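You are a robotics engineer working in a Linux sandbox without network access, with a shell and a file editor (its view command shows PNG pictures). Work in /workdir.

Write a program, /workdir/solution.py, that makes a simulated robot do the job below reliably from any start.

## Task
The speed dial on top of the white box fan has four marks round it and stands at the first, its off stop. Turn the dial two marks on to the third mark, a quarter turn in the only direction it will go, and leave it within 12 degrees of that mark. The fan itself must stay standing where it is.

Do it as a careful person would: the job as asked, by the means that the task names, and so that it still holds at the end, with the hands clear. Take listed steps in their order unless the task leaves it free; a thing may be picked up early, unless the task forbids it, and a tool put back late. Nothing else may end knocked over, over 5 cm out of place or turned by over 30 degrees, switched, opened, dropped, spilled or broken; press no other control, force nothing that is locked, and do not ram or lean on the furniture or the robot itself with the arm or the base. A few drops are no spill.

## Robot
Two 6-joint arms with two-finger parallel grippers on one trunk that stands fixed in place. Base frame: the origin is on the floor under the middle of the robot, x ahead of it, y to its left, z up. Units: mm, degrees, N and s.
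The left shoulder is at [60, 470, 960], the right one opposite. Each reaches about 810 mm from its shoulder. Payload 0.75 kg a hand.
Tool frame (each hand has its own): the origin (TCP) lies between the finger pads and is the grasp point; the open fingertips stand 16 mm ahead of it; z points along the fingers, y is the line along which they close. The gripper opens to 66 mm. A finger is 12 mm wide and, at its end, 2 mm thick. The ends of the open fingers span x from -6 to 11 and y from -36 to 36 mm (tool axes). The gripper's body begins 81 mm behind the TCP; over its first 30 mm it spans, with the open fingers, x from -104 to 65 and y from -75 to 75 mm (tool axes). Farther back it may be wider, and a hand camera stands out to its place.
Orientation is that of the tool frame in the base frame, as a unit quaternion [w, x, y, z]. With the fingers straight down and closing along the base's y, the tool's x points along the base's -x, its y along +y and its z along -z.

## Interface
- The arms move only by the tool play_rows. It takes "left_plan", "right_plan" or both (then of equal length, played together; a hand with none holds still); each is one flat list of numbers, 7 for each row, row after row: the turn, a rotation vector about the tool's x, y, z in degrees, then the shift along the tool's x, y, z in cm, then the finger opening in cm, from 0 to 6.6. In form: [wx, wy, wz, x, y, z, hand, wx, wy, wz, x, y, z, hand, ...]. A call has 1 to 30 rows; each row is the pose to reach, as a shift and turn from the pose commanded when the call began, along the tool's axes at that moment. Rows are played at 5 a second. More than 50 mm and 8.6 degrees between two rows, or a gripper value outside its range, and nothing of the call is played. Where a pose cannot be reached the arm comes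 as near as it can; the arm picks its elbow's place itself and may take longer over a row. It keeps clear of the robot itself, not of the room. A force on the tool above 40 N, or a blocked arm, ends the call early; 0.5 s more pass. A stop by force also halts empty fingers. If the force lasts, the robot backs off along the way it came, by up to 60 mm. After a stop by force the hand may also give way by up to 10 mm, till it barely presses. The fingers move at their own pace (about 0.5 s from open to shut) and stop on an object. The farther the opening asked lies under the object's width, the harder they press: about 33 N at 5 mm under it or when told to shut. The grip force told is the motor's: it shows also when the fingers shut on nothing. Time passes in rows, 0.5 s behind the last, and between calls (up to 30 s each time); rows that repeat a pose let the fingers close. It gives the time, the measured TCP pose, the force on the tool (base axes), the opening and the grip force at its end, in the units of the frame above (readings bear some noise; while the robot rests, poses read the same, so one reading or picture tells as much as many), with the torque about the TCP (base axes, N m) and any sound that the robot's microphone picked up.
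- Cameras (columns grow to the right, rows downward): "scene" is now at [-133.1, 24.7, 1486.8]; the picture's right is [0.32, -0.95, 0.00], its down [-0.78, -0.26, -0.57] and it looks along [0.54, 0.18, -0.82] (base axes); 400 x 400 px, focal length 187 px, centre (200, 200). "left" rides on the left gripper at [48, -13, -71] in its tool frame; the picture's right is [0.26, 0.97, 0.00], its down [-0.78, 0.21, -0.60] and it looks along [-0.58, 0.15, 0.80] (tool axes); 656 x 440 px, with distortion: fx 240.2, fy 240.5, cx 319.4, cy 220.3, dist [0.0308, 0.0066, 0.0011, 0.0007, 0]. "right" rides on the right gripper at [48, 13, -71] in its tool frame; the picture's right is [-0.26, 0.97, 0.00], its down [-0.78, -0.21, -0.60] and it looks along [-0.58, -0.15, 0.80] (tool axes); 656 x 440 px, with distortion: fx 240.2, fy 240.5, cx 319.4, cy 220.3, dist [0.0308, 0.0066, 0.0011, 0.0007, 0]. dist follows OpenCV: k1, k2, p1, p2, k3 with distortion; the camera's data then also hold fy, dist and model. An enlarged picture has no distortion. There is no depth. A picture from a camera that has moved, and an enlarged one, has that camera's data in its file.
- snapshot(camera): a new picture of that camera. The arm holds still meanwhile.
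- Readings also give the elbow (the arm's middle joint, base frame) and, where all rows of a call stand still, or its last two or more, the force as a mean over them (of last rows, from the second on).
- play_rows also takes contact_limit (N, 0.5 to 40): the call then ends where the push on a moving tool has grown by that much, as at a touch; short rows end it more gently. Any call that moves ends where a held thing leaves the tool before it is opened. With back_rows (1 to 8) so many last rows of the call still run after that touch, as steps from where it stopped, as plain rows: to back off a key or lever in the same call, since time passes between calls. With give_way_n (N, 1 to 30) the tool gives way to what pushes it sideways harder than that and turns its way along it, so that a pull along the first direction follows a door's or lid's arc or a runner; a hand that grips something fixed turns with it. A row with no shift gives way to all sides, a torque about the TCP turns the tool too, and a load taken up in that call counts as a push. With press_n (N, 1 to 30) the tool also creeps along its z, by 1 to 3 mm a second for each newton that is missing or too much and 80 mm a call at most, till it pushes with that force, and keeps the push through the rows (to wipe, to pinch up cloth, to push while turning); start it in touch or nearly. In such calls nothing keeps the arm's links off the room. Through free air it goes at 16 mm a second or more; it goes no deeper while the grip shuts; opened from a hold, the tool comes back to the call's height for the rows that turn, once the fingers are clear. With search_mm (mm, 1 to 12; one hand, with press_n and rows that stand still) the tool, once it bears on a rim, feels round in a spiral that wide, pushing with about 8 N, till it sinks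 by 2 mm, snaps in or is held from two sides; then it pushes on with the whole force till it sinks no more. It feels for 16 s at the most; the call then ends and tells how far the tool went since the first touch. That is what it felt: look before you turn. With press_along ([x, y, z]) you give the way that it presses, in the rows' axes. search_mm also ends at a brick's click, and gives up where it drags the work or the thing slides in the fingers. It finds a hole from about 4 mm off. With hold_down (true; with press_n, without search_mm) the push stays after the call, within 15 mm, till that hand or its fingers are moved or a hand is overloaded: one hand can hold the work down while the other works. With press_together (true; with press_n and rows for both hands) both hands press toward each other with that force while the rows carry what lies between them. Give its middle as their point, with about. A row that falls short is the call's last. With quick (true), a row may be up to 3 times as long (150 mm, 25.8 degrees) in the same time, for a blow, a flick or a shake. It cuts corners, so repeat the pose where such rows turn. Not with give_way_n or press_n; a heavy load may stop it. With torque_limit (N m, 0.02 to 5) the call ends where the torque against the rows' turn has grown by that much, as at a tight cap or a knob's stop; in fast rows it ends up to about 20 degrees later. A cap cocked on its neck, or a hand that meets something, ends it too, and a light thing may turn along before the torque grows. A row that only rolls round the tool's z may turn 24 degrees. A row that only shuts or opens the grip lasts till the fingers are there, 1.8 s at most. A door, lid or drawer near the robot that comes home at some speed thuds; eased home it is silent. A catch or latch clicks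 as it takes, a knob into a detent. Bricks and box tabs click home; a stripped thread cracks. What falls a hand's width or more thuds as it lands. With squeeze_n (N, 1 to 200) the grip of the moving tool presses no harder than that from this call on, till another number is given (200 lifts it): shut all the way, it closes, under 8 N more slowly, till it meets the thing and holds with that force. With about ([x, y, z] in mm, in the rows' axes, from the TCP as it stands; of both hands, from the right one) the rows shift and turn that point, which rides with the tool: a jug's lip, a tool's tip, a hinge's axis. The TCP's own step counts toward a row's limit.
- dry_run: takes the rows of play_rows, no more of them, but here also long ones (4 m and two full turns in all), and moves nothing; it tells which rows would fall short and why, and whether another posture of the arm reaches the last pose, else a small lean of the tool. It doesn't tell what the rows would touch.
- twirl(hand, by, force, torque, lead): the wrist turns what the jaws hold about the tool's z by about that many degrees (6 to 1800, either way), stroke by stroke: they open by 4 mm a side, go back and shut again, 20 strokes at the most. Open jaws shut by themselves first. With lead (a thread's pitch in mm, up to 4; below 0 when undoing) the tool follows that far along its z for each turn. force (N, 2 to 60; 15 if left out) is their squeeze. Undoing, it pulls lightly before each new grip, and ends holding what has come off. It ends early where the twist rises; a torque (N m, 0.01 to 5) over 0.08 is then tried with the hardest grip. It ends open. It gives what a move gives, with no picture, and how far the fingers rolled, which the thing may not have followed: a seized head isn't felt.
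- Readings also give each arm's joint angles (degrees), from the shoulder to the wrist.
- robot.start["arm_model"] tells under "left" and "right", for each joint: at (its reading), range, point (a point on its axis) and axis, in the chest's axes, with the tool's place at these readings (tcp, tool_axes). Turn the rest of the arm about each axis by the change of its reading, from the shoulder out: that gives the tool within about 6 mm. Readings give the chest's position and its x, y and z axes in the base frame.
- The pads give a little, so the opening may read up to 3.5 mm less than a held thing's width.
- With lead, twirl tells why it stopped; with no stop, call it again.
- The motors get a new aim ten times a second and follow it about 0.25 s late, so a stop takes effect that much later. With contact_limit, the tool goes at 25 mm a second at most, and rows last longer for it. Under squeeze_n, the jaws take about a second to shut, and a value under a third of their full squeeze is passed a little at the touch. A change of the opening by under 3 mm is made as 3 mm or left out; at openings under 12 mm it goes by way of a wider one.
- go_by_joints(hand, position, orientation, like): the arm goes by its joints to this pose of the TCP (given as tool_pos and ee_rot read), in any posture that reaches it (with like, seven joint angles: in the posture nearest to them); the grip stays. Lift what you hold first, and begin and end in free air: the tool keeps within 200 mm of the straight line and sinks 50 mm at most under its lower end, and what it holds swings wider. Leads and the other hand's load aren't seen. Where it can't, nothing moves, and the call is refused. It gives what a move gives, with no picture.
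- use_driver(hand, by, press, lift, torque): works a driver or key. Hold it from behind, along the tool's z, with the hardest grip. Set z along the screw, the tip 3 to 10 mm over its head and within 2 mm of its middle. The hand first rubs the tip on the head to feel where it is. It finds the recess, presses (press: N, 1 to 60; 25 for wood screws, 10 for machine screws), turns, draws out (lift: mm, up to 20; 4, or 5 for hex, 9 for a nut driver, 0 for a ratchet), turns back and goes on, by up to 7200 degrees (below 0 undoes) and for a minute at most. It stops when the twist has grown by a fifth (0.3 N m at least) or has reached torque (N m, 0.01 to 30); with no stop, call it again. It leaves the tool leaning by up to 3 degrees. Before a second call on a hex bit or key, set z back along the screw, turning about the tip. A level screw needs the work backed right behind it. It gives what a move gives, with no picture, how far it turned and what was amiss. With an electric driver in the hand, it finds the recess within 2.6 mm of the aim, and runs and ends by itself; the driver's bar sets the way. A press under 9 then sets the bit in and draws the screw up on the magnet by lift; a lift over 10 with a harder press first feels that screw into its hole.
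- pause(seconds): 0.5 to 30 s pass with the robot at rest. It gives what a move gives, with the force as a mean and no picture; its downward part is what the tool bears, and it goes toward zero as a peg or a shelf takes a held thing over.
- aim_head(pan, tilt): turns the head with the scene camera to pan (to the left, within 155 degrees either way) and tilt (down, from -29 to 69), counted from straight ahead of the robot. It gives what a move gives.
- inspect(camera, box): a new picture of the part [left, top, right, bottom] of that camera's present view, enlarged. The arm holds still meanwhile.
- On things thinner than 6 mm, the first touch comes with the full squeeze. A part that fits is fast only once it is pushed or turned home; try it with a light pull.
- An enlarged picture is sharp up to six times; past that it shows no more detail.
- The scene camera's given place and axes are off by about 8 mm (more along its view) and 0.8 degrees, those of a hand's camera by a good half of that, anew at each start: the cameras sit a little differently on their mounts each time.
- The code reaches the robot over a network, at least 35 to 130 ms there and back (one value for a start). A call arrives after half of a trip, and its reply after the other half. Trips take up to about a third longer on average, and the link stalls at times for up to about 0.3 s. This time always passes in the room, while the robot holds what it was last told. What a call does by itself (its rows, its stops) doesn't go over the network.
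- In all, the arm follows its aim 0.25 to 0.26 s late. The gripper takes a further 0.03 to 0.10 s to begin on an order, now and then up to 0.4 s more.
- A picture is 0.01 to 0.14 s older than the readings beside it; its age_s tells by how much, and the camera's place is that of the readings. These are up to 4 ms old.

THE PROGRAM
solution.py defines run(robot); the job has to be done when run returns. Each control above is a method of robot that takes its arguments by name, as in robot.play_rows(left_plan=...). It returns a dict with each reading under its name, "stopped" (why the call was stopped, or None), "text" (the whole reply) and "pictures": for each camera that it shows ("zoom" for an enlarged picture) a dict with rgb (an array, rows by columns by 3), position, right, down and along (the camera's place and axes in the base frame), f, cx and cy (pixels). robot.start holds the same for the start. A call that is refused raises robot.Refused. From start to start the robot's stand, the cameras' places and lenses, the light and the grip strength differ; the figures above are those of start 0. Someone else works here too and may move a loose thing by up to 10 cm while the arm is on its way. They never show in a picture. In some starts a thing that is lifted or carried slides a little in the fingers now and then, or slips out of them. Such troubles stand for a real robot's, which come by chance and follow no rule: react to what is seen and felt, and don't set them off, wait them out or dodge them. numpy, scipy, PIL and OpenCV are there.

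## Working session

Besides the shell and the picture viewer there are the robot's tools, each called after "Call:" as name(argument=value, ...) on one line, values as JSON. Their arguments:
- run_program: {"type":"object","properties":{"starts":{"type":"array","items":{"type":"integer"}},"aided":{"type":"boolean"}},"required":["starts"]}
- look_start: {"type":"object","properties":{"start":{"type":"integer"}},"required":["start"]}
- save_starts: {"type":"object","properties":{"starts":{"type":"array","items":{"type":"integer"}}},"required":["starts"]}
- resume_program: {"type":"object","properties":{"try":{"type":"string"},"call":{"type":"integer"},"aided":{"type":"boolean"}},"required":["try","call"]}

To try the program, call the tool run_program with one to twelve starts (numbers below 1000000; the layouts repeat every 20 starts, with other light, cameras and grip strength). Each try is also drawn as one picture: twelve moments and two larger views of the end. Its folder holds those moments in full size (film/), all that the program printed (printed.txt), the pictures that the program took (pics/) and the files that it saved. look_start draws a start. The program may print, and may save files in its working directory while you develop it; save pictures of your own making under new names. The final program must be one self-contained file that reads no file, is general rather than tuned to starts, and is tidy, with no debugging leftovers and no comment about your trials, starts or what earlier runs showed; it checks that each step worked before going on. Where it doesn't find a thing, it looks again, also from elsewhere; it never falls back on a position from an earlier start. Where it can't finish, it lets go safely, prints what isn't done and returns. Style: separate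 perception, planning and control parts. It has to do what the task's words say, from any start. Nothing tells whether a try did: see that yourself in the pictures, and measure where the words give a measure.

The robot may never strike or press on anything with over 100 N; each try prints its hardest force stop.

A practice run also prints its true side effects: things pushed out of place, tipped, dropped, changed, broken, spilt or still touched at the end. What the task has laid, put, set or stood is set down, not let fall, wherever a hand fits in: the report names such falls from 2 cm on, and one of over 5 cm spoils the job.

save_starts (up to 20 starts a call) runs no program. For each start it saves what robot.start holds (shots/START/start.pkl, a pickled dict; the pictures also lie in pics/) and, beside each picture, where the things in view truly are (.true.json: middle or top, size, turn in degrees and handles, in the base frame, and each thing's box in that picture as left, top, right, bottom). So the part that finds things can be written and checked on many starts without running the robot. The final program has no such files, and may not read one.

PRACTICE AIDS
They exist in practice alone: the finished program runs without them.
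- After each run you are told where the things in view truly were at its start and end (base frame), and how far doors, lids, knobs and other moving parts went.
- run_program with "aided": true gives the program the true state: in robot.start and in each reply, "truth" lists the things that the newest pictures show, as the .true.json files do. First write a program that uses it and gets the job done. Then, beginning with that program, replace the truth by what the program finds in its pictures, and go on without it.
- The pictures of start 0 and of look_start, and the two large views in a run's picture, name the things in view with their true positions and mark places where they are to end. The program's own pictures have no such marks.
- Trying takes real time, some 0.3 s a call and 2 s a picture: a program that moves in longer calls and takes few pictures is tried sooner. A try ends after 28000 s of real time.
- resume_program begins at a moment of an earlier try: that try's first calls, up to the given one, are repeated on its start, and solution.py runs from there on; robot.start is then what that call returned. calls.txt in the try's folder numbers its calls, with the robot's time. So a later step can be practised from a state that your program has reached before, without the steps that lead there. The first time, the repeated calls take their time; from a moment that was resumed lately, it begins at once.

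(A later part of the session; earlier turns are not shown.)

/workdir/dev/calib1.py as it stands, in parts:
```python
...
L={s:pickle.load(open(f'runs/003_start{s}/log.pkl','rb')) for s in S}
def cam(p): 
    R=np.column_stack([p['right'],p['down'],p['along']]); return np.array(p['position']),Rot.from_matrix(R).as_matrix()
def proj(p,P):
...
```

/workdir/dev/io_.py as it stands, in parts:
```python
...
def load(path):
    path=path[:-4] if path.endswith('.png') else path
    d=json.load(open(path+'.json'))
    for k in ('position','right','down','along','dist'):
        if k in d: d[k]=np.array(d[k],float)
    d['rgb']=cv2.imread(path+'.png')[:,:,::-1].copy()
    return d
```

View /workdir/dev/m0.png

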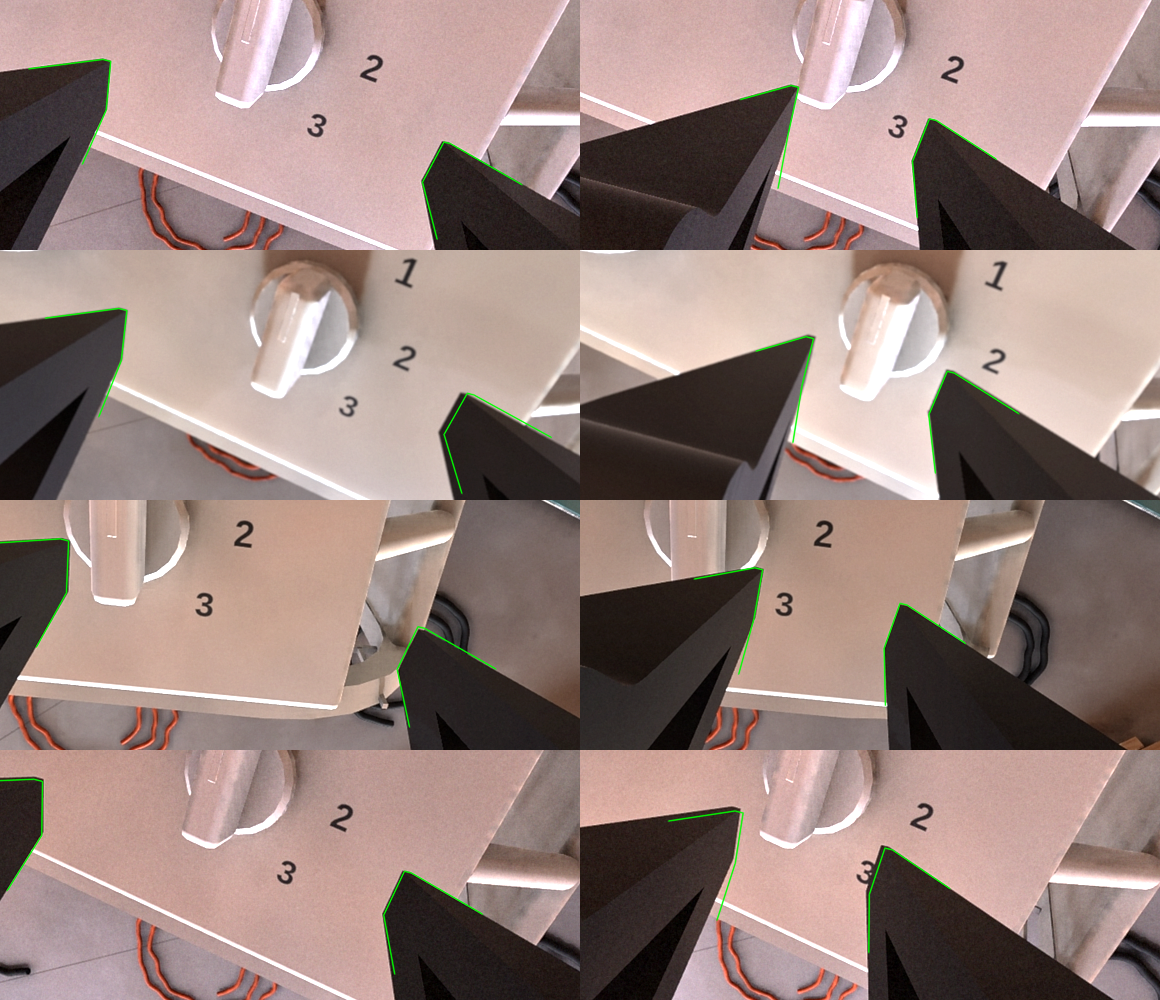

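```bash
cd /workdir; cat > dev/calib4.py <<'E'
exec(open('dev/calib1.py').read().split('obs=[]')[0])
from scipy.ndimage import map_coordinates as mc
def q2R(q): return Rot.from_quat([q[1],q[2],q[3],q[0]]).as_matrix()
ms=[]
for i in range(20):
    d=pickle.load(open(f'shots/{i}/start.pkl','rb'));R=q2R(d['left_ee_rot']);o,A=cam(d['pictures']['left']);ms.append(np.r_[(o-d['left_tool_pos'])@R,(R.T@A).ravel()])
ms=np.array(ms);print(ms.mean(0).round(3),ms.std(0).round(3))
MO=ms.mean(0)[:3];MA=Rot.from_matrix(ms.mean(0)[3:].reshape(3,3)).as_matrix()
m0,offs=pickle.load(open('dev/fing.pkl','rb'))
data=[]
for k,s in enumerate(S):
  for e in L[s]:
    if e['tag'].startswith('zoom45') or e['tag'].startswith('zoom130'):
        g=np.log(cv2.GaussianBlur(e['pic']['rgb'].astype(np.float32).mean(2),(0,0),1.2)+15)
        data.append(dict(k=k,tag=e['tag'],g=g,pic=e['pic'],w=66. if e['tag'].endswith('6.6') else 26.))
def outline(m): return np.array([[m[0],m[1],-4],[m[2],m[3],16],[m[2],m[6],16],[m[4],m[6],16],[m[5],m[7],-4]])
def pts(d,m,c):
    P=[];N=[];keep=[]
    for sg in(-1,1):
        V=outline(m);V[:,1]=sg*(V[:,1]+d['w']/2)
        q=(V-MO-c[:3])@(Rot.from_rotvec(c[3:],degrees=True).as_matrix()@MA);uv=q[:,:2]/q[:,2:]*d['pic']['f']+[d['pic']['cx']-.5,d['pic']['cy']-.5]
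        for j,(a,b,n) in enumerate(zip(uv[:-1],uv[1:],(12,1,8,12))):
            t=(np.arange(n)+1)/(n+1);P.append(a+t[:,None]*(b-a));nn=np.array([(b-a)[1],-(b-a)[0]]);N.append(np.tile(-sg*nn/np.linalg.norm(nn),(n,1)));keep+=[not(sg<0 and d['w']<50 and j==3)]*n
    return np.vstack(P),np.vstack(N),np.array(keep)
x=np.r_[8.9+3.2,10.7,5.06+3.2,1.5,-5.06+3.2,-7.8+3.2,0,0,np.concatenate([np.r_[offs[s]+[3.2,0,0],0,0,0] for s in S])]
for rng in (8,6,4,3):
    for d in data:
        P,N,keep=pts(d,x[:8],x[8+6*d['k']:14+6*d['k']]);t=np.arange(-rng,rng+.1,.25)
        Q=P[:,None]+t[None,:,None]*N[:,None];v=mc(np.exp(d['g']),[Q[...,1],Q[...,0]],order=3,mode='nearest');gr=np.gradient(v,axis=1);i=gr.argmax(1)
        d['E']=Q[np.arange(len(P)),i];d['ok']=keep&(gr.max(1)>1.0)&(i>0)&(i<len(t)-1)
    def res(x):
        r=[]
        for d in data:
            P,N,_=pts(d,x[:8],x[8+6*d['k']:14+6*d['k']]);r.append(((d['E']-P)*N).sum(1)[d['ok']])
        C=x[8:].reshape(-1,6)
        return np.r_[np.concatenate(r),(C[:,:3]/3).ravel(),(C[:,3:]/.4).ravel(),30*((x[2]+x[4])/2-3.2),x[6]*PRI,x[7]*PRI]
    PRI=0.3
    r=least_squares(res,x,loss='soft_l1',f_scale=0.7,max_nfev=12);x=r.x;print(x[:8].round(2),np.median(abs(r.fun)).round(2))
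C=x[8:].reshape(-1,6);print(C.round(2),C.mean(0).round(2),C.std(0).round(2))
obs=pickle.load(open('dev/obs.pkl','rb'))
A_=[];b_=[]
for k,s in enumerate(S):
    out=[];Rs=[];Ps=[]
    for o in obs:
        if o['s']==s and o['tag'].startswith('zoom45') and '6.6' not in o['tag'] or o['s']==s and o['tag']=='zoom45_50_6.6':
            c,A=cam(o['pic']);R=A@MA.T;dR=R@Rot.from_rotvec(C[k,3:],degrees=True).as_matrix()@R.T
            P=c+R@C[k,:3]+dR@((o['o']-c)/1.029+o['A'][:,2]*16)
            out.append((o['tag'][7:],(P-o['D']-[0,0,16]).round(1).tolist()));Rs.append(R);Ps.append(P)
    if len(out)>2:
        print(s,out);Rs=np.array(Rs);Ps=np.array(Ps);print('  residual axis shift',np.linalg.lstsq((Rs-Rs.mean(0))[:,:,:2].reshape(-1,2),-(Ps-Ps.mean(0)).ravel())[0].round(2))
E
python3 dev/calib4.py
```

```text
[ 4.7997e+01 -1.2752e+01 -7.1589e+01  2.5600e-01 -7.7600e-01 -5.7700e-01
  9.6700e-01  2.0500e-01  1.5400e-01 -1.0000e-03 -5.9700e-01  8.0200e-01] [0.227 0.225 0.175 0.001 0.001 0.001 0.    0.001 0.001 0.001 0.001 0.001]
[12.13 10.73  8.28  1.46 -1.87 -6.71 -0.13  0.92] 0.25
[12.17 10.52  8.21  1.57 -1.81 -8.62 -0.04  1.79] 0.14
[12.14 10.61  8.21  1.57 -1.81 -8.67 -0.05  1.8 ] 0.19
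[12.13 10.62  8.21  1.57 -1.81 -8.7  -0.06  1.81] 0.21
[[ 3.7  -2.16 -5.66  0.1  -0.03  0.09]
 [ 2.06 -5.97 -4.29 -0.2   0.07 -0.21]
 [ 0.57  4.86 -3.88  0.42  0.27 -0.32]
 [-0.21  9.06 -2.39  0.42 -0.1  -0.27]
 [-2.5  -1.19 -1.67 -0.42 -0.05 -0.22]
 [-6.03 -1.38  5.14  0.04  0.1  -0.36]
 [-2.54  4.17 -0.5  -0.14  0.29  0.13]
 [ 1.49  3.6  -3.14  0.24 -0.14 -0.46]
 [ 1.79 -5.2   1.01  0.99 -0.04 -0.52]
 [ 3.97 -2.39 -1.29  0.3   0.07  0.19]
 [-3.22  1.85  1.85  0.11 -0.6  -0.14]] [-0.08  0.48 -1.35  0.17 -0.01 -0.19] [3.   4.4  2.96 0.36 0.23 0.23]
1 [('50_6.6', [1.9, -4.4, 1.2]), ('50_2.6', [2.0, -4.4, 1.1]), ('5_2.6', [1.6, -4.6, 1.3]), ('-40_2.6', [1.8, -4.7, 1.1])]
  residual axis shift [0.17 0.19]
2 [('50_6.6', [0.5, 7.3, -1.6]), ('5_2.6', [0.7, 7.1, -1.4]), ('-40_2.6', [0.5, 7.3, -1.3])]
  residual axis shift [ 0.09 -0.01]
10 [('50_6.6', [2.2, 1.2, -2.3]), ('50_2.6', [1.9, 1.3, -2.4]), ('5_2.6', [2.0, 1.0, -2.5]), ('-40_2.6', [2.1, 0.9, -2.2])]
  residual axis shift [0.23 0.01]
11 [('50_6.6', [0.3, -4.5, 4.6]), ('50_2.6', [0.3, -4.4, 4.6]), ('5_2.6', [0.5, -4.7, 4.8]), ('-40_2.6', [0.2, -4.5, 4.9])]
  residual axis shift [0.11 0.04]
```

```bash
cd /workdir; cat > solution.py <<'E'
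"""Turn the speed dial on top of the box fan from its off stop to the third mark.

The head finds the four numerals round the dial. A hand camera then measures the
dial's pose from them, the fingers take the dial's bar, the wrist rolls, and the
camera reads the bar's angle against the numerals. Units: mm, degrees, N.
"""
from dataclasses import dataclass
from itertools import product

import cv2
import numpy as np
from scipy import ndimage
from scipy.optimize import least_squares
from scipy.spatial import KDTree
from scipy.spatial.transform import Rotation

# The dial's frame has its origin on the fan's top, z up along the dial's axis and
# y toward the first mark. Dial angles count clockwise from that mark.
MARKS = np.array([[0.0, 31.0, 0], [21.9, 21.8, 0], [30.9, -0.2, 0], [21.6, -21.9, 0]])
NUMERAL_CELL = 0.5
NUMERAL_ART = """
    ....####.... .....##..... .....##..... ....####....
    ...######... ...#####.... ...######... ...#######..
    ..###..###.. ..######.... ..########.. ..########..
    ..##....##.. .##..###.... .###....###. .###....###.
    .###....###. .....###.... ........###. ........###.
    .###....###. .....###.... ........##.. ........##..
    .###....###. .....###.... .......###.. .....####...
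    .###....###. .....###.... ......###... .....###....
    .###....###. .....###.... .....###.... ......####..
    .###....###. .....###.... ....###..... ........###.
    .###....###. .....###.... ...###...... ........###.
    ..##....##.. .....###.... ..###....... .###....###.
    ..###..###.. .....###.... .#########.. ..###..####.
    ...######... .##########. .##########. ..########..
    ....####.... .##########. .##########. ....####....
"""
BASE_TOP, BAR_TOP, BAR_WIDTH = 7.0, 25.0, 10.0
GOAL_ANGLE = 90.0
AIM_TOLERANCE, TASK_TOLERANCE = 5.0, 12.0

# The end of a finger as the hand camera sees it: tool x, outward from the pad, tool z.
FINGER_OUTLINE = np.array([[12.3, 10.6, -4], [8.3, 1.6, 16], [8.3, 0, 16],
                           [-1.7, 0, 16], [-8.6, 1.8, -4]])
FINGERTIP_AHEAD, FINGERTIP_THICKNESS = 16.0, 2.0
WIDE_OPEN, STRADDLE = 66.0, 24.0


class Trouble(Exception):
    """A step did not work out."""


def unit(vectors):
    return vectors / np.linalg.norm(vectors, axis=-1, keepdims=True)


def angle_between(a, b):
    return np.degrees(np.arccos(np.clip(unit(a) @ unit(b), -1, 1)))


def turn(rotation_vector):
    return Rotation.from_rotvec(rotation_vector, degrees=True).as_matrix()


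@dataclass(frozen=True)
class Frame:
    """An origin and three axes (the columns of a matrix)."""
    origin: np.ndarray
    axes: np.ndarray

    def outer(self, points):
        return self.origin + np.asarray(points) @ self.axes.T

    def inner(self, points):
        return (np.asarray(points) - self.origin) @ self.axes

    def moved(self, shift=(0, 0, 0), rotation=(0, 0, 0)):
        """This frame, shifted along and turned about its own axes."""
        return Frame(self.outer(shift), self.axes @ turn(rotation))

    def relative(self, other):
        """The other frame in this frame's coordinates."""
        return Frame(self.inner(other.origin), self.axes.T @ other.axes)

    def rotation_vector(self):
        return Rotation.from_matrix(self.axes).as_rotvec(degrees=True)


# ---------------------------------------------------------------- perception

def camera_frame(picture):
    axes = np.column_stack([picture[name] for name in ("right", "down", "along")])
    return Frame(np.array(picture["position"], float), Rotation.from_matrix(axes).as_matrix())


class View:
    """A grey, undistorted picture with the camera that took it."""

    def __init__(self, picture, camera):
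        self.camera = camera
        self.focal = np.array([picture["f"], picture.get("fy", picture["f"])])
        self.centre = np.array([picture["cx"], picture["cy"]]) - 0.5
        self.grey = np.asarray(picture["rgb"], np.float32).mean(axis=2)
        if picture.get("dist") is not None:
            lens = np.eye(3)
            lens[:2, :2], lens[:2, 2] = np.diag(self.focal), self.centre
            self.grey = cv2.undistort(self.grey, lens, np.array(picture["dist"], float))

    def project(self, points):
        local = self.camera.inner(points)
        return self.centre + self.focal * local[..., :2] / np.maximum(local[..., 2:], 1.0)

    def pixel_size(self, point):
        return np.linalg.norm(point - self.camera.origin) / self.focal[0]

    def top_view(self, frame, half_size, step):
        """The frame's xy plane as seen from above: x to the right, y up."""
        count = round(half_size / step)
        ticks = np.arange(-count, count + 1) * step
        x, y = np.meshgrid(ticks, -ticks)
        pixels = self.project(frame.outer(np.dstack([x, y, 0 * x]))).astype(np.float32)
        return cv2.remap(self.grey, pixels, None, cv2.INTER_CUBIC)


def ink(top, step):
    """How much darker thin strokes are than the surface round them, from 0 to 1."""
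    smooth = ndimage.gaussian_filter(top, 0.8)
    disc = cv2.getStructuringElement(cv2.MORPH_ELLIPSE, (round(4.5 / step) | 1,) * 2)
    surface = cv2.morphologyEx(smooth, cv2.MORPH_CLOSE, disc)
    return (surface - smooth) / np.maximum(surface, 10)


def numeral_template(index, step, blur):
    rows = [line.split()[index] for line in NUMERAL_ART.strip().splitlines()]
    cells = np.array([[cell == "#" for cell in row] for row in rows], np.float32)
    ticks = np.arange(-round(6 / step), round(6 / step) + 1) * step / NUMERAL_CELL
    places = np.meshgrid(*[ticks + (size - 1) / 2 for size in cells.shape], indexing="ij")
    sharp = ndimage.map_coordinates(cells, places, order=1, mode="grid-constant")
    return ndimage.gaussian_filter(sharp, blur / step)


def peak_offset(before, peak, after):
    return 0.5 * (before - after) / min(before - 2 * peak + after, -1e-6)


def match_numeral(view, dial, index, step=0.25):
    """The pixel of a numeral that lies near where the dial's pose puts it, or None."""
    place = dial.moved(MARKS[index])
    blur = np.hypot(0.2, 0.7 * view.pixel_size(place.origin))
    patch = ink(view.top_view(place, 10, step), step)
    score = cv2.matchTemplate(patch, numeral_template(index, step, blur), cv2.TM_CCOEFF_NORMED)
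    row, column = np.unravel_index(score.argmax(), score.shape)
    middle = len(score) // 2
    if score.max() < 0.7 or max(abs(row - middle), abs(column - middle)) == middle:
        return None
    x = column - middle + peak_offset(*score[row, column - 1:column + 2])
    y = row - middle + peak_offset(*score[row - 1:row + 2, column])
    return view.project(place.outer([x * step, -y * step, 0]))


def fit_dial(view, guess, needed, tilt_doubt):
    """The dial's pose from its numerals, or None if fewer than needed are seen."""
    dial = guess
    for _ in range(3):
        pixels = {index: match_numeral(view, dial, index) for index in range(len(MARKS))}
        seen = [index for index, pixel in pixels.items() if pixel is not None]
        if len(seen) < 2:
            return None
        noise = np.hypot(0.15, 0.04 / view.pixel_size(guess.origin))

        def misfit(change):
            predicted = view.project(guess.moved(change[:3], change[3:]).outer(MARKS[seen]))
            errors = (predicted - [pixels[index] for index in seen]).ravel() / noise
            return np.concatenate([errors, change[3:5] / tilt_doubt])

        fit = least_squares(misfit, np.zeros(6))
        dial = guess.moved(fit.x[:3], fit.x[3:])
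    return dial if len(seen) >= needed and np.abs(fit.fun).max() < 6 else None


def dark_spots(view, plane, radius, step=0.7):
    """Lone dark spots of a numeral's size, as complex x + iy in a plane."""
    strokes = ink(view.top_view(plane, radius, step), step)
    narrow, wide = (ndimage.gaussian_filter(strokes, size / step) for size in (2.0, 5.0))
    peaks = narrow == ndimage.maximum_filter(narrow, round(7 / step))
    rows, columns = np.nonzero(peaks & (narrow > 0.05) & (narrow > 1.6 * wide))
    middle = len(strokes) // 2
    return ((columns - middle) - 1j * (rows - middle)) * step


def dial_guesses(view, around, radius):
    """Level dial poses whose marks fall on four dark spots, the closest fit first."""
    plane = Frame(around, np.eye(3))
    spots = dark_spots(view, plane, radius)
    if len(spots) < len(MARKS):
        return []
    pattern = MARKS[:, 0] + 1j * MARKS[:, 1]
    first, last = (ends.ravel() for ends in np.meshgrid(spots, spots))
    factor = (last - first) / (pattern[-1] - pattern[0])
    plausible = (0.6 < abs(factor)) & (abs(factor) < 1.6)
    factor = factor[plausible]
    centre = first[plausible] - factor * pattern[0]
    between = centre[:, None] + factor[:, None] * pattern[1:-1]
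    tree = KDTree(np.column_stack([spots.real, spots.imag]))
    miss = tree.query(np.dstack([between.real, between.imag])[0:len(centre)])[0].max(axis=1) / abs(factor)
    eye = view.camera.origin
    return [Frame(eye + (plane.outer([centre[k].real, centre[k].imag, 0]) - eye) / abs(factor[k]),
                  turn([0, 0, np.angle(factor[k], deg=True)]))
            for k in np.argsort(miss)[:25] if miss[k] < 4]


def find_dial(view, around, radius, tilt_doubt):
    """Search the picture near a point for all four numerals; the dial's pose or None."""
    for guess in dial_guesses(view, around, radius):
        dial = fit_dial(view, guess, len(MARKS), tilt_doubt)
        if dial is not None:
            return dial
    return None


def bar_angle(view, dial, step=0.25):
    """The dial's angle: the direction of the bar's long edges. None if it is unclear."""
    def edge_strength(angle):
        top = view.top_view(dial.moved([0, 0, BAR_TOP - 4], [0, 0, -angle]), 11, step)
        across = np.log(np.maximum(top, 0) + 10).mean(axis=0)
        return np.sum(ndimage.gaussian_filter1d(across, 1.2, order=1) ** 2)

    angles = np.arange(-22.0, 158.0)
    strength = np.array([edge_strength(angle) for angle in angles])
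    best = angles[strength.argmax()]
    rivals = strength[np.abs((angles - best + 90) % 180 - 90) > 20]
    return best if strength.max() > 1.5 * rivals.max() else None


def finger_outlines(opening):
    """Both fingers' outlines in tool coordinates."""
    return [(FINGER_OUTLINE + [0, opening / 2, 0]) * [1, side, 1] for side in (-1, 1)]


def camera_shift(view, opening):
    """How far a hand camera sits off its given place, in tool axes, or None.

    The view's camera is in tool coordinates. The shift is the one that lays the
    fingers' outlines on dark-to-light edges of the picture.
    """
    points, outward = [], []
    for side, outline in zip((1, -1), finger_outlines(opening)):
        for start, end in zip(outline, outline[1:]):
            along = unit(view.project(end) - view.project(start))
            count = round(np.linalg.norm(end - start) / 1.5)
            points += list(np.linspace(start, end, count + 2)[1:-1])
            outward += [side * np.array([along[1], -along[0]])] * count
    points, outward = np.array(points), np.array(outward)
    pixel_size = view.pixel_size(points.mean(axis=0))
    shift = np.zeros(3)
    for count, step in ((10, 1.5), (5, 0.5), (4, 0.15)):
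        gap = max(0.7 * step / pixel_size, 2.0)
        light = np.log(ndimage.gaussian_filter(view.grey, gap / 2) + 15)
        shifts = shift + step * np.array(list(product(range(-count, count + 1), repeat=3)))
        pixels = view.project(points - shifts[:, None])
        outside, inside = (ndimage.map_coordinates(light, (pixels + way * gap * outward).T[::-1],
                                                   order=1, mode="nearest") for way in (1, -1))
        contrast = np.tanh((outside - inside) / 0.6)
        best = contrast.sum(axis=0).argmax()
        shift = shifts[best]
    on_edge = [np.mean(finger > 0.15) for finger in np.split(contrast[:, best], 2)]
    return shift if min(on_edge) > 0.7 else None
E
cat > dev/test1.py <<'E'
import sys,pickle,time;sys.path.insert(0,'.');sys.path.insert(0,'dev')
from solution import *
S=[1,2,3,4,5,6,8,9,10,11,12]
L={s:pickle.load(open(f'runs/003_start{s}/log.pkl','rb')) for s in S}
for s in S:
    st=pickle.load(open(f'shots/{s}/start.pkl','rb'));q=st['left_ee_rot']
    tool=Frame(np.array(st['left_tool_pos']),Rotation.from_quat([*q[1:],q[0]]).as_matrix());mount=tool.relative(camera_frame(st['pictures']['left']))
    line=f'{s}: '
    for e in L[s]:
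        if e['tag'] in('zoom45_50_6.6','zoom130_50_6.6'):
            t=time.time();sh=camera_shift(View(e['pic'],mount),66);line+=f' shift {None if sh is None else sh.round(1)}'
    print(line,round(time.time()-t,2))
    for e in L[s][1:]:
        c=camera_frame(e['pic']);v=View(e['pic'],c if e['tag']=='scenezoom' else Frame(c.origin+c.axes@mount.axes.T@sh,c.axes));t=time.time()
        if e['tag']=='scenezoom':
            r=[find_dial(v,c.outer([0,0,d]),250,1) for d in (650,900,1300)];d=r[1];line='   scene '+str([x is not None for x in r])+str(len(dial_guesses(v,c.outer([0,0,900]),250)))+' '+str((d.origin-e['D']).round(1))+str(d.rotation_vector()[2].round(1))
        else:
            d=find_dial(v,e['D']*1.,100,4);n='4'
            if d is None and e['tag'].startswith('zoom45') : d=fit_dial(v,prev,2,1);n='<4'
            line+=' | '+(f"{n} {(d.origin-e['D']).round(1)} {bar_angle(v,d)}" if d else 'None')
        prev=d or prev
    print(line)
E
python3 dev/test1.py
```

```text
1:  shift [ 4.  -2.  -5.5] shift [ 4.  -2.  -5.5] 0.14
   scene [True, True, False]25 [  0.5 -16.9  13.6]140.4 | 4 [ 6.6 -2.   1. ] 0.0 | 4 [ 6.5 -1.9  1.4] 0.0 | 4 [ 2.2 -4.   0.5] 1.0 | 4 [ 2.2 -3.9  0.5] 0.0 | 4 [ 2.2 -4.   0.5] 0.0 | 4 [ 1.9 -3.9  0.8] 0.0 | 4 [ 2.5 -3.8  0.8] None
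2:  shift [ 2.6 -5.2 -4.3] shift [ 2.6 -5.2 -4.2] 0.13
   scene [True, True, False]25 [-2.1 -0.8 -2.6]140.3 | 4 [-4.1  7.7 -3.8] 0.0 | 4 [-4.2  7.6 -3. ] 0.0 | 4 [-0.3  7.4 -2.2] 1.0 | None | <4 [-0.7  7.5 -2.3] 1.0 | 4 [-0.2  7.4 -1.7] 2.0 | 4 [-0.4  7.8 -1.5] 0.0
3:  shift [ 1.   4.8 -3.7] shift [ 1.   4.8 -3.7] 0.14
   scene [True, True, False]25 [ -1.   10.  -10.6]140.8 | 4 [10.5  7.3 -2.3] 1.0 | 4 [10.5  7.3 -2.2] 0.0 | 4 [ 4.5  1.9 -2.2] 0.0 | 4 [ 4.5  1.7 -2.3] 73.0 | 4 [ 4.5  1.7 -2.3] 73.0 | 4 [ 5.1  1.5 -1.6] None | <4 [ 5.2  1.1 -1.4] 1.0
4:  shift [-0.2  8.6 -2.6] shift [-0.4  8.6 -2.1] 0.13
   scene [True, True, False]25 [  7.1 -10.9  -6.6]140.0 | 4 [ 6.5  4.8 -2.1] 0.0 | 4 [ 6.4  4.7 -1.8] 0.0 | 4 [ 3.3  1.  -2. ] 0.0 | None | 4 [ 3.4  0.6 -1.9] 2.0 | 4 [ 3.6  1.2 -1.6] 0.0 | 4 [ 4.   0.9 -1.3] 0.0
5:  shift [-2.6 -0.5 -1.7] shift [-2.6 -0.5 -1.8] 0.1
   scene [True, True, False]25 [18.8  1.2  0.1]141.1 | 4 [-4.3 -0.1  0.3] 0.0 | None | 4 [-0.6  3.4  0.1] None | None | <4 [-0.7  3.5  0. ] None | 4 [-1.   3.1  0.5] 2.0 | <4 [-1.8  3.   0.5] 0.0
6:  shift [-5.8 -1.4  5.2] shift [-5.8 -1.4  5. ] 0.11
   scene [True, True, False]25 [ 1.5 -8.7  7.8]140.1 | 4 [-4.6  2.7 -0.7] 0.0 | None | <4 [-2.1  2.3 -0.5] 0.0 | 4 [-2.1  2.2  0.3] 66.0 | <4 [-2.1  2.2  0.3] 66.0 | 4 [-2.1  1.6  0.3] 69.0 | <4 [-2.1  1.4  0.6] 4.0
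8:  shift [-1.6  4.7 -0.2] shift [-1.6  4.8 -0.1] 0.12
   scene [True, True, False]25 [17.9  8.1 -1.8]140.8 | 4 [-3.6 -4.8  3.4] -1.0 | None | 4 [-2.2 -1.3  3. ] None | None | <4 [-2.  -1.4  3. ] None | 4 [-1.8 -1.3  3.2] None | 4 [-1.6 -1.3  3.5] 1.0
9:  shift [ 1.5  3.5 -2.7] shift [ 1.6  3.5 -3.2] 0.13
   scene [True, True, False]25 [10.5 -4.9 12.9]139.4 | 4 [ 12.9 -26.8  27.8] -3.0 | None | None | 4 [-3.  -9.3  4. ] 0.0 | <4 [-2.9 -9.2  3.7] -1.0 | 4 [-2.9 -9.6  4.8] 114.0 | <4 [-3.1 -9.4  4.9] 103.0
10:  shift None shift None 0.13Traceback (most recent call last):
  File "/workdir/dev/test1.py", line 14, in <module>
    c=camera_frame(e['pic']);v=View(e['pic'],c if e['tag']=='scenezoom' else Frame(c.origin+c.axes@mount.axes.T@sh,c.axes));t=time.time()
                                                                                            ~~~~~~~~~~~~~~~~~~~^~~
ValueError: matmul: Input operand 1 does not have enough dimensions (has 0, gufunc core with signature (n?,k),(k,m?)->(n?,m?) requires 1)
```

```bash
cd /workdir; cat > dev/test2.py <<'E'
import sys,pickle,time;sys.path.insert(0,'.');sys.path.insert(0,'dev')
import solution as so
from solution import *
S=[1,2,3,4,5,6,8,9,10,11,12]
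L={s:pickle.load(open(f'runs/003_start{s}/log.pkl','rb')) for s in S}
get=lambda s,t:[e for e in L[s] if e['tag']==t][0]
ims=[]
for s,t in [(9,'full130_50_6.6'),(9,'zoom130_50_6.6'),(2,'full45_50_2.6'),(5,'zoom130_50_6.6'),(10,'zoom45_50_6.6'),(8,'zoom45_50_6.6')]:
    e=get(s,t);v=View(e['pic'],camera_frame(e['pic']));im=cv2.cvtColor(np.clip(v.grey*1.6,0,255).astype(np.uint8),cv2.COLOR_GRAY2BGR)[:436]
    pl=Frame(e['D']*1.,np.eye(3))
    for z in dark_spots(v,pl,100): cv2.circle(im,tuple(v.project(pl.outer([z.real,z.imag,0])).astype(int)),7,(0,255,0))
    d=find_dial(v,e['D']*1.,100,4)
    if d:
        print(s,t,d.origin,d.rotation_vector(),angle_between(d.axes[:,2],np.array([0,0,1.])))
        for m in MARKS: cv2.drawMarker(im,tuple(v.project(d.outer(m)).astype(int)),(0,0,255),markerSize=8)
    ims.append(im)
cv2.imwrite('dev/m0.png',np.vstack([np.hstack(ims[i:i+2]) for i in range(0,6,2)]))
E
python3 dev/test2.py
```

```text
9 full130_50_6.6 [531.54260759  87.88605288 861.71961458] [ -3.5144549    4.01817143 137.98664738] 4.13778397004224
10 zoom45_50_6.6 [513.22887817  24.09087256 833.31708901] [  1.22808948  -5.39651654 139.32724813] 4.267325119634155
8 zoom45_50_6.6 [565.18876879  60.46424036 841.52613006] [  1.42271539   4.01430458 144.72300345] 3.2132930844998424
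```

View /workdir/dev/m0.png

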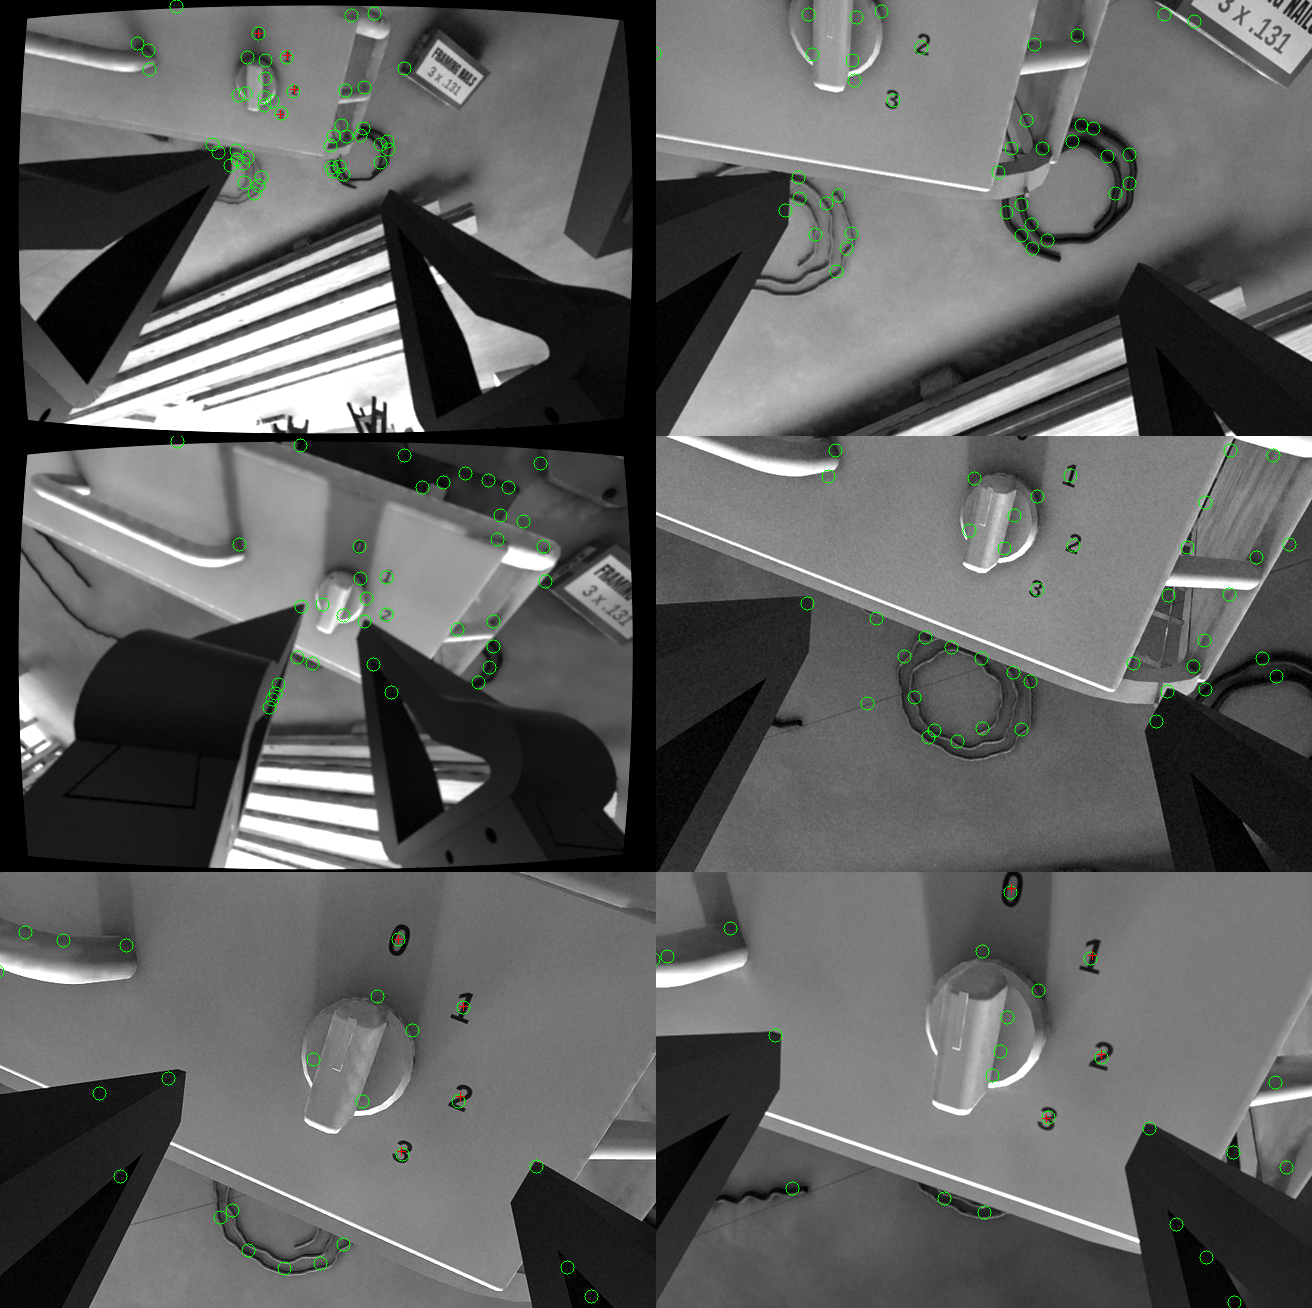

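```bash
cd /workdir; cat > dev/test3.py <<'E'
import sys,pickle,time;sys.path.insert(0,'.');sys.path.insert(0,'dev')
import solution as so
from solution import *
S=[3,9,10,12]
L={s:pickle.load(open(f'runs/003_start{s}/log.pkl','rb')) for s in S}
get=lambda s,t:[e for e in L[s] if e['tag']==t][0]
for s in (3,9,12):
  for t in ('full130_50_6.6','zoom130_50_6.6','zoom45_50_6.6'):
    e=get(s,t);print(s,t,e['pic']['position'],e['pic']['along'],e['pic']['f'],e['state']['left_tool_pos'],e['state']['t'],e['pic']['age_s'])
s=10
st=pickle.load(open(f'shots/{s}/start.pkl','rb'));q=st['left_ee_rot']
tool=Frame(np.array(st['left_tool_pos']),Rotation.from_quat([*q[1:],q[0]]).as_matrix());mount=tool.relative(camera_frame(st['pictures']['left']))
src=open('solution.py').read().replace("return shift if min(on_edge) > 0.7 else None","print(shift,on_edge,contrast[:,best].round(1));return shift")
ns={'__name__':'solution'};exec(src,ns)
v=View(get(10,'zoom45_50_6.6')['pic'],mount);sh=ns['camera_shift'](v,66)
im=cv2.cvtColor(np.clip(v.grey*1.6,0,255).astype(np.uint8),cv2.COLOR_GRAY2BGR)[:436]
for o in finger_outlines(66): cv2.polylines(im,[np.round(v.project(o-sh)*16).astype(np.int32)],False,(0,255,0),1,cv2.LINE_AA,4)
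cv2.imwrite('dev/m0.png',np.vstack([np.hstack([im,get(3,'full130_50_6.6')['pic']['rgb'][:436,:,::-1]]),np.hstack([get(9,'full130_50_6.6')['pic']['rgb'][:436,:,::-1],get(12,'full130_50_6.6')['pic']['rgb'][:436,:,::-1]])]))
E
python3 dev/test3.py
```

```text
3 full130_50_6.6 [ 472.8   93.  1083.4] [ 0.2968  0.513  -0.8054] 240.2 [497.5, 136.1, 1011.8] 9.6 0.021
3 zoom130_50_6.6 [ 472.8   93.  1083.5] [ 0.297   0.5128 -0.8054] 532.4 [497.5, 136.1, 1011.8] 9.6 0.051
3 zoom45_50_6.6 [473.6  91.1 976.7] [ 0.2701  0.5327 -0.802 ] 532.4 [496.1, 135.6, 905.1] 11.8 0.037
9 full130_50_6.6 [ 472.9   92.7 1085.1] [ 0.3051  0.5095 -0.8046] 240.2 [497.9, 135.1, 1013.3] 9.1 0.04
9 zoom130_50_6.6 [ 472.9   92.7 1085. ] [ 0.305   0.5095 -0.8046] 532.4 [497.9, 135.1, 1013.3] 9.1 0.05
9 zoom45_50_6.6 [474.9  90.3 979.4] [ 0.2809  0.5275 -0.8017] 532.4 [498.9, 133.6, 908.9] 11.2 0.022
12 full130_50_6.6 [ 472.5   91.7 1084.9] [ 0.3011  0.5151 -0.8026] 240.2 [497.6, 134.8, 1013.4] 8.7 0.018
12 zoom130_50_6.6 [ 472.5   91.6 1084.9] [ 0.301   0.5151 -0.8026] 532.4 [497.6, 134.8, 1013.4] 8.7 0.021
12 zoom45_50_6.6 [473.7  89.8 977.2] [ 0.2748  0.5352 -0.7988] 532.4 [496.9, 134.9, 906.1] 10.6 0.043
[ 0.5  -4.35  5.8 ] [np.float64(0.43243243243243246), np.float64(0.972972972972973)] [ 1.   1.   1.   1.   1.   1.   1.   1.   1.   1.   1.   1.   0.9  0.9
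  0.9  0.9  0.   0.   0.   0.   0.1 -0.  -0.  -0.  -0.   0.   0.1  0.
 -0.  -0.   0.   0.   0.  -0.  -0.  -0.   0.  -0.4  0.9  0.9  0.9  0.9
  0.9  0.9  0.9  0.9  0.9  0.9  0.9  0.9  0.9  0.9  0.9  0.9  0.9  0.9
  0.9  0.9  1.   0.9  0.9  0.9  0.9  0.9  0.9  0.9  0.9  0.9  0.9  0.8
  0.9  1.   0.9  0.9]
```

View /workdir/dev/m0.png

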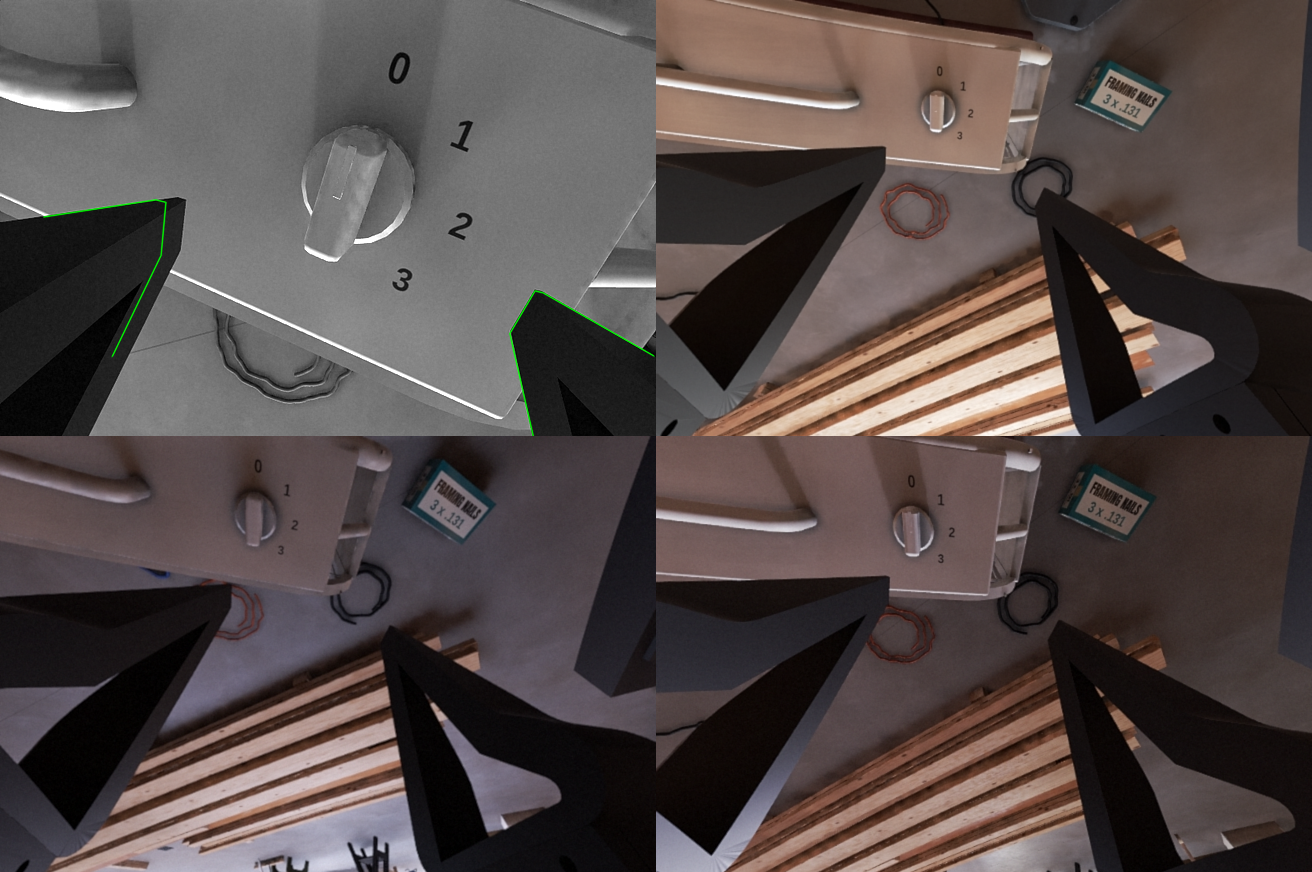

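```bash
cd /workdir; python3 - <<'E'
s=open('solution.py').read()
a=s.index('def bar_angle');b=s.index('def finger_outlines')
s=s[:a]+'''def bar_angle(view, dial, step=0.25):
    """The dial's angle: the direction of the bar's long edges. None if it is unclear."""
    def straightness(angle):
        top = view.top_view(dial.moved([0, 0, BAR_TOP - 2], [0, 0, -angle]), 12, step)
        slope = ndimage.gaussian_filter(np.log(np.maximum(top, 0) + 10), 1.3, order=(0, 1)) / step
        return np.sum(np.tanh(slope / 0.05).mean(axis=0) ** 4)

    angles = np.arange(-22.0, 158.0)
    scores = ndimage.gaussian_filter1d([straightness(angle) for angle in angles], 1.5, mode="wrap")
    best = angles[scores.argmax()]
    rivals = scores[np.abs((angles - best + 90) % 180 - 90) > 25]
    return best if scores.max() > 2 * rivals.max() else None


'''+s[b:]
a=s.index('    for count, step in ((10, 1.5)')
s=s[:a]+'''    for across, deep, step in ((14, 6, 1.0), (5, 5, 0.35), (5, 5, 0.12)):
        gap = max(1.2 * step, 0.5) / pixel_size
        light = np.log(ndimage.gaussian_filter(view.grey, gap / 2) + 15)
        grid = np.array(list(product(*(range(-n, n + 1) for n in (across, across, deep)))))
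        shifts = shift + (grid * [step, step, 3 * step]) @ view.camera.axes.T
        pixels = view.project(points - shifts[:, None])
        outside, inside = (ndimage.map_coordinates(light, (pixels + way * gap * outward).T[::-1],
                                                   order=1, mode="nearest") for way in (1, -1))
        contrast = np.tanh((outside - inside) / 0.6)
        best = contrast.sum(axis=0).argmax()
        shift = shifts[best]
    on_edge = [np.mean(finger > 0.15) for finger in np.split(contrast[:, best], 2)]
    return shift if min(on_edge) > 0.65 else None
'''
s=s.replace("miss = tree.query(np.dstack([between.real, between.imag])[0:len(centre)])[0].max(axis=1) / abs(factor)","miss = tree.query(np.stack([between.real, between.imag], axis=-1))[0].max(axis=1) / abs(factor)")
open('solution.py','w').write(s)
E
python3 dev/test1.py
cat > dev/test4.py <<'E'
import sys,pickle,time;sys.path.insert(0,'.');sys.path.insert(0,'dev')
import solution as so
from solution import *
S=[1,2,3,4,5,6,8,9,10,11,12]
L={s:pickle.load(open(f'runs/003_start{s}/log.pkl','rb')) for s in S}
# calibrate MARKS for the template matcher
obs=[]
for s in S:
    for e in L[s]:
        if e['tag'].startswith('zoom'):
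            v=View(e['pic'],camera_frame(e['pic']));d=find_dial(v,e['D']*1.,100,4)
            if d: obs.append((v,d,np.array([match_numeral(v,d,i) for i in range(4)])))
def res(x):
    M=MARKS.copy();M[1:3,:2]+=x[:4].reshape(2,2);r=[]
    for (v,d,px),c in zip(obs,x[4:].reshape(-1,6)): r.append((v.project(d.moved(c[:3],c[3:]).outer(M))-px).ravel())
    return np.concatenate(r)
r=least_squares(res,np.zeros(4+6*len(obs)));print(len(obs),r.x[:4].round(3),r.fun.std())
# head search: rank of the right guess and numeral scores
for s in S:
    e=L[s][1];c=camera_frame(e['pic']);v=View(e['pic'],c);G=dial_guesses(v,c.outer([0,0,900]),250)
    ok=[k for k,g in enumerate(G) if fit_dial(v,g,4,1)];d=find_dial(v,c.outer([0,0,900]),250,1);sc=[]
    for i in range(4):
        pl=d.moved(MARKS[i]);sc.append(cv2.matchTemplate(ink(v.top_view(pl,10,.25),.25),numeral_template(i,.25,np.hypot(.2,.7*v.pixel_size(pl.origin))),cv2.TM_CCOEFF_NORMED).max())
    print(s,len(dark_spots(v,Frame(c.outer([0,0,900]),np.eye(3)),250)),ok,np.round(sc,2))
E
python3 dev/test4.py
```

```text
1:  shift [ 3.8 -2.1 -5.2] shift [ 3.8 -2.1 -5.2] 0.17
   scene [True, True, False]25 [  0.5 -16.9  13.6]140.4 | 4 [ 6.8 -2.   0.7] 0.0 | 4 [ 6.7 -1.9  1.2] 0.0 | 4 [ 2.4 -4.   0.2] 1.0 | 4 [ 2.4 -3.9  0.2] 0.0 | 4 [ 2.4 -4.   0.3] 0.0 | 4 [ 2.1 -4.   0.6] 0.0 | 4 [ 2.7 -4.   0.5] 0.0
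2:  shift [ 2.7 -5.1 -4.1] shift [ 2.7 -5.1 -4.1] 0.16
   scene [True, True, False]25 [-2.1 -0.8 -2.6]140.3 | 4 [-4.1  7.7 -3.8] 1.0 | 4 [-4.3  7.6 -3. ] 0.0 | 4 [-0.3  7.4 -2.2] 1.0 | None | <4 [-0.8  7.5 -2.3] 1.0 | 4 [-0.2  7.5 -1.8] 1.0 | 4 [-0.3  7.9 -1.6] 0.0
3:  shift [ 0.9  4.8 -3.5] shift [ 0.9  4.8 -3.5] 0.16
   scene [True, True, False]25 [ -1.   10.  -10.6]140.8 | 4 [10.5  7.3 -2.5] 1.0 | 4 [10.5  7.4 -2.4] 0.0 | 4 [ 4.5  1.9 -2.4] 1.0 | 4 [ 4.5  1.8 -2.5] None | 4 [ 4.5  1.8 -2.5] None | 4 [ 5.1  1.5 -1.8] None | <4 [ 5.2  1.1 -1.6] 1.0
4:  shift [-0.2  8.7 -2.3] shift [-0.2  8.7 -2.3] 0.16
   scene [True, True, False]25 [  7.1 -10.9  -6.6]140.0 | 4 [ 6.3  4.8 -1.9] 0.0 | 4 [ 6.3  4.7 -1.6] 0.0 | 4 [ 3.2  1.  -1.9] 0.0 | None | 4 [ 3.3  0.6 -1.7] 0.0 | 4 [ 3.5  1.3 -1.4] 0.0 | 4 [ 3.9  1.1 -1.2] 1.0
5:  shift [-2.6 -0.6 -1.8] shift [-2.5 -0.6 -2.1] 0.16
   scene [True, True, False]25 [18.8  1.2  0.1]141.1 | 4 [-4.3 -0.2  0.7] 0.0 | None | 4 [-0.6  3.3  0.4] 1.0 | None | <4 [-0.7  3.4  0.3] 1.0 | 4 [-1.2  3.   0.8] 0.0 | <4 [-2.   3.   0.8] 0.0
6:  shift [-5.8 -1.3  5.1] shift [-5.8 -1.3  5.1] 0.14
   scene [True, True, False]25 [ 1.5 -8.7  7.8]140.1 | 4 [-4.6  2.7 -0.8] -1.0 | None | <4 [-2.1  2.3 -0.6] 1.0 | 4 [-2.1  2.2  0.2] None | <4 [-2.1  2.2  0.3] None | 4 [-2.1  1.7  0.3] 55.0 | <4 [-2.1  1.4  0.6] 1.0
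8:  shift [-1.6  4.8 -0.5] shift [-1.7  4.7 -0.1] 0.18
   scene [True, True, False]25 [17.9  8.1 -1.8]140.8 | 4 [-3.6 -4.9  3.5] 1.0 | None | 4 [-2.2 -1.4  3.1] 1.0 | None | <4 [-1.9 -1.4  3.1] 1.0 | 4 [-1.7 -1.4  3.3] 0.0 | <4 [-1.7 -1.4  3.6] 0.0
9:  shift [ 1.6  3.6 -2.9] shift [ 1.6  3.6 -2.9] 0.15
   scene [True, True, False]25 [10.5 -4.9 12.9]139.4 | 4 [ 12.9 -26.7  27.5] -2.0 | None | None | 4 [-3.  -9.1  3.7] -1.0 | <4 [-2.9 -9.   3.4] -1.0 | 4 [-2.8 -9.5  4.5] None | <4 [-3.  -9.4  4.6] None
10:  shift None shift [ 1.9 -6.2  1.7] 0.16
   scene [True, True, False]25 [-2.4 -9.9  6.6]139.9 | 4 [ 3.5  6.5 -3.9] 0.0 | 4 [ 3.5  6.5 -3.5] 0.0 | 4 [ 1.9  2.5 -3.3] 1.0 | 4 [ 1.8  2.4 -3.3] 1.0 | 4 [ 1.9  2.4 -3.4] 1.0 | 4 [ 2.5  2.6 -3.1] 1.0 | 4 [ 3.2  2.3 -2.6] 0.0
11:  shift [ 4.1 -2.8 -1.1] shift [ 4.1 -2.8 -1.1] 0.16
   scene [True, True, False]25 [ 6.3 -8.4 10.1]140.5 | 4 [ 1.  -7.2  4.8] 0.0 | 4 [ 1.1 -7.1  4.5] 1.0 | 4 [ 0.3 -4.7  3.9] 1.0 | 4 [ 0.4 -4.6  3.8] 0.0 | 4 [ 0.4 -4.6  3.9] 0.0 | 4 [ 0.7 -4.8  4.4] 0.0 | 4 [ 0.7 -4.6  4.8] 0.0
12:  shift [-3.7  1.7  1.2] shift [-3.6  1.9  0.7] 0.16
   scene [True, True, False]25 [-7.8 -6.  -4.8]141.4 | 4 [ 21.6 -15.9  22.2] 0.0 | None | None | 4 [ 3.4 -5.   1.8] 0.0 | <4 [ 3.5 -4.9  1.6] 0.0 | 4 [ 3.3 -4.2  2.2] 61.0 | <4 [ 3.5 -3.4  1.9] 1.0
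36 [-0.054  0.007 -0.035  0.064] 0.03299749321387337
1 219 [1] [0.95 0.96 0.94 0.94]
2 211 [1] [0.93 0.96 0.93 0.94]
3 229 [3] [0.92 0.94 0.93 0.91]
4 197 [6] [0.95 0.96 0.95 0.97]
5 196 [3] [0.96 0.98 0.95 0.97]
6 190 [0] [0.96 0.97 0.95 0.95]
8 199 [4] [0.96 0.97 0.95 0.96]
9 232 [10] [0.96 0.97 0.96 0.94]
10 181 [2] [0.95 0.95 0.94 0.94]
11 201 [0] [0.95 0.96 0.94 0.95]
12 170 [3] [0.95 0.95 0.94 0.94]
```

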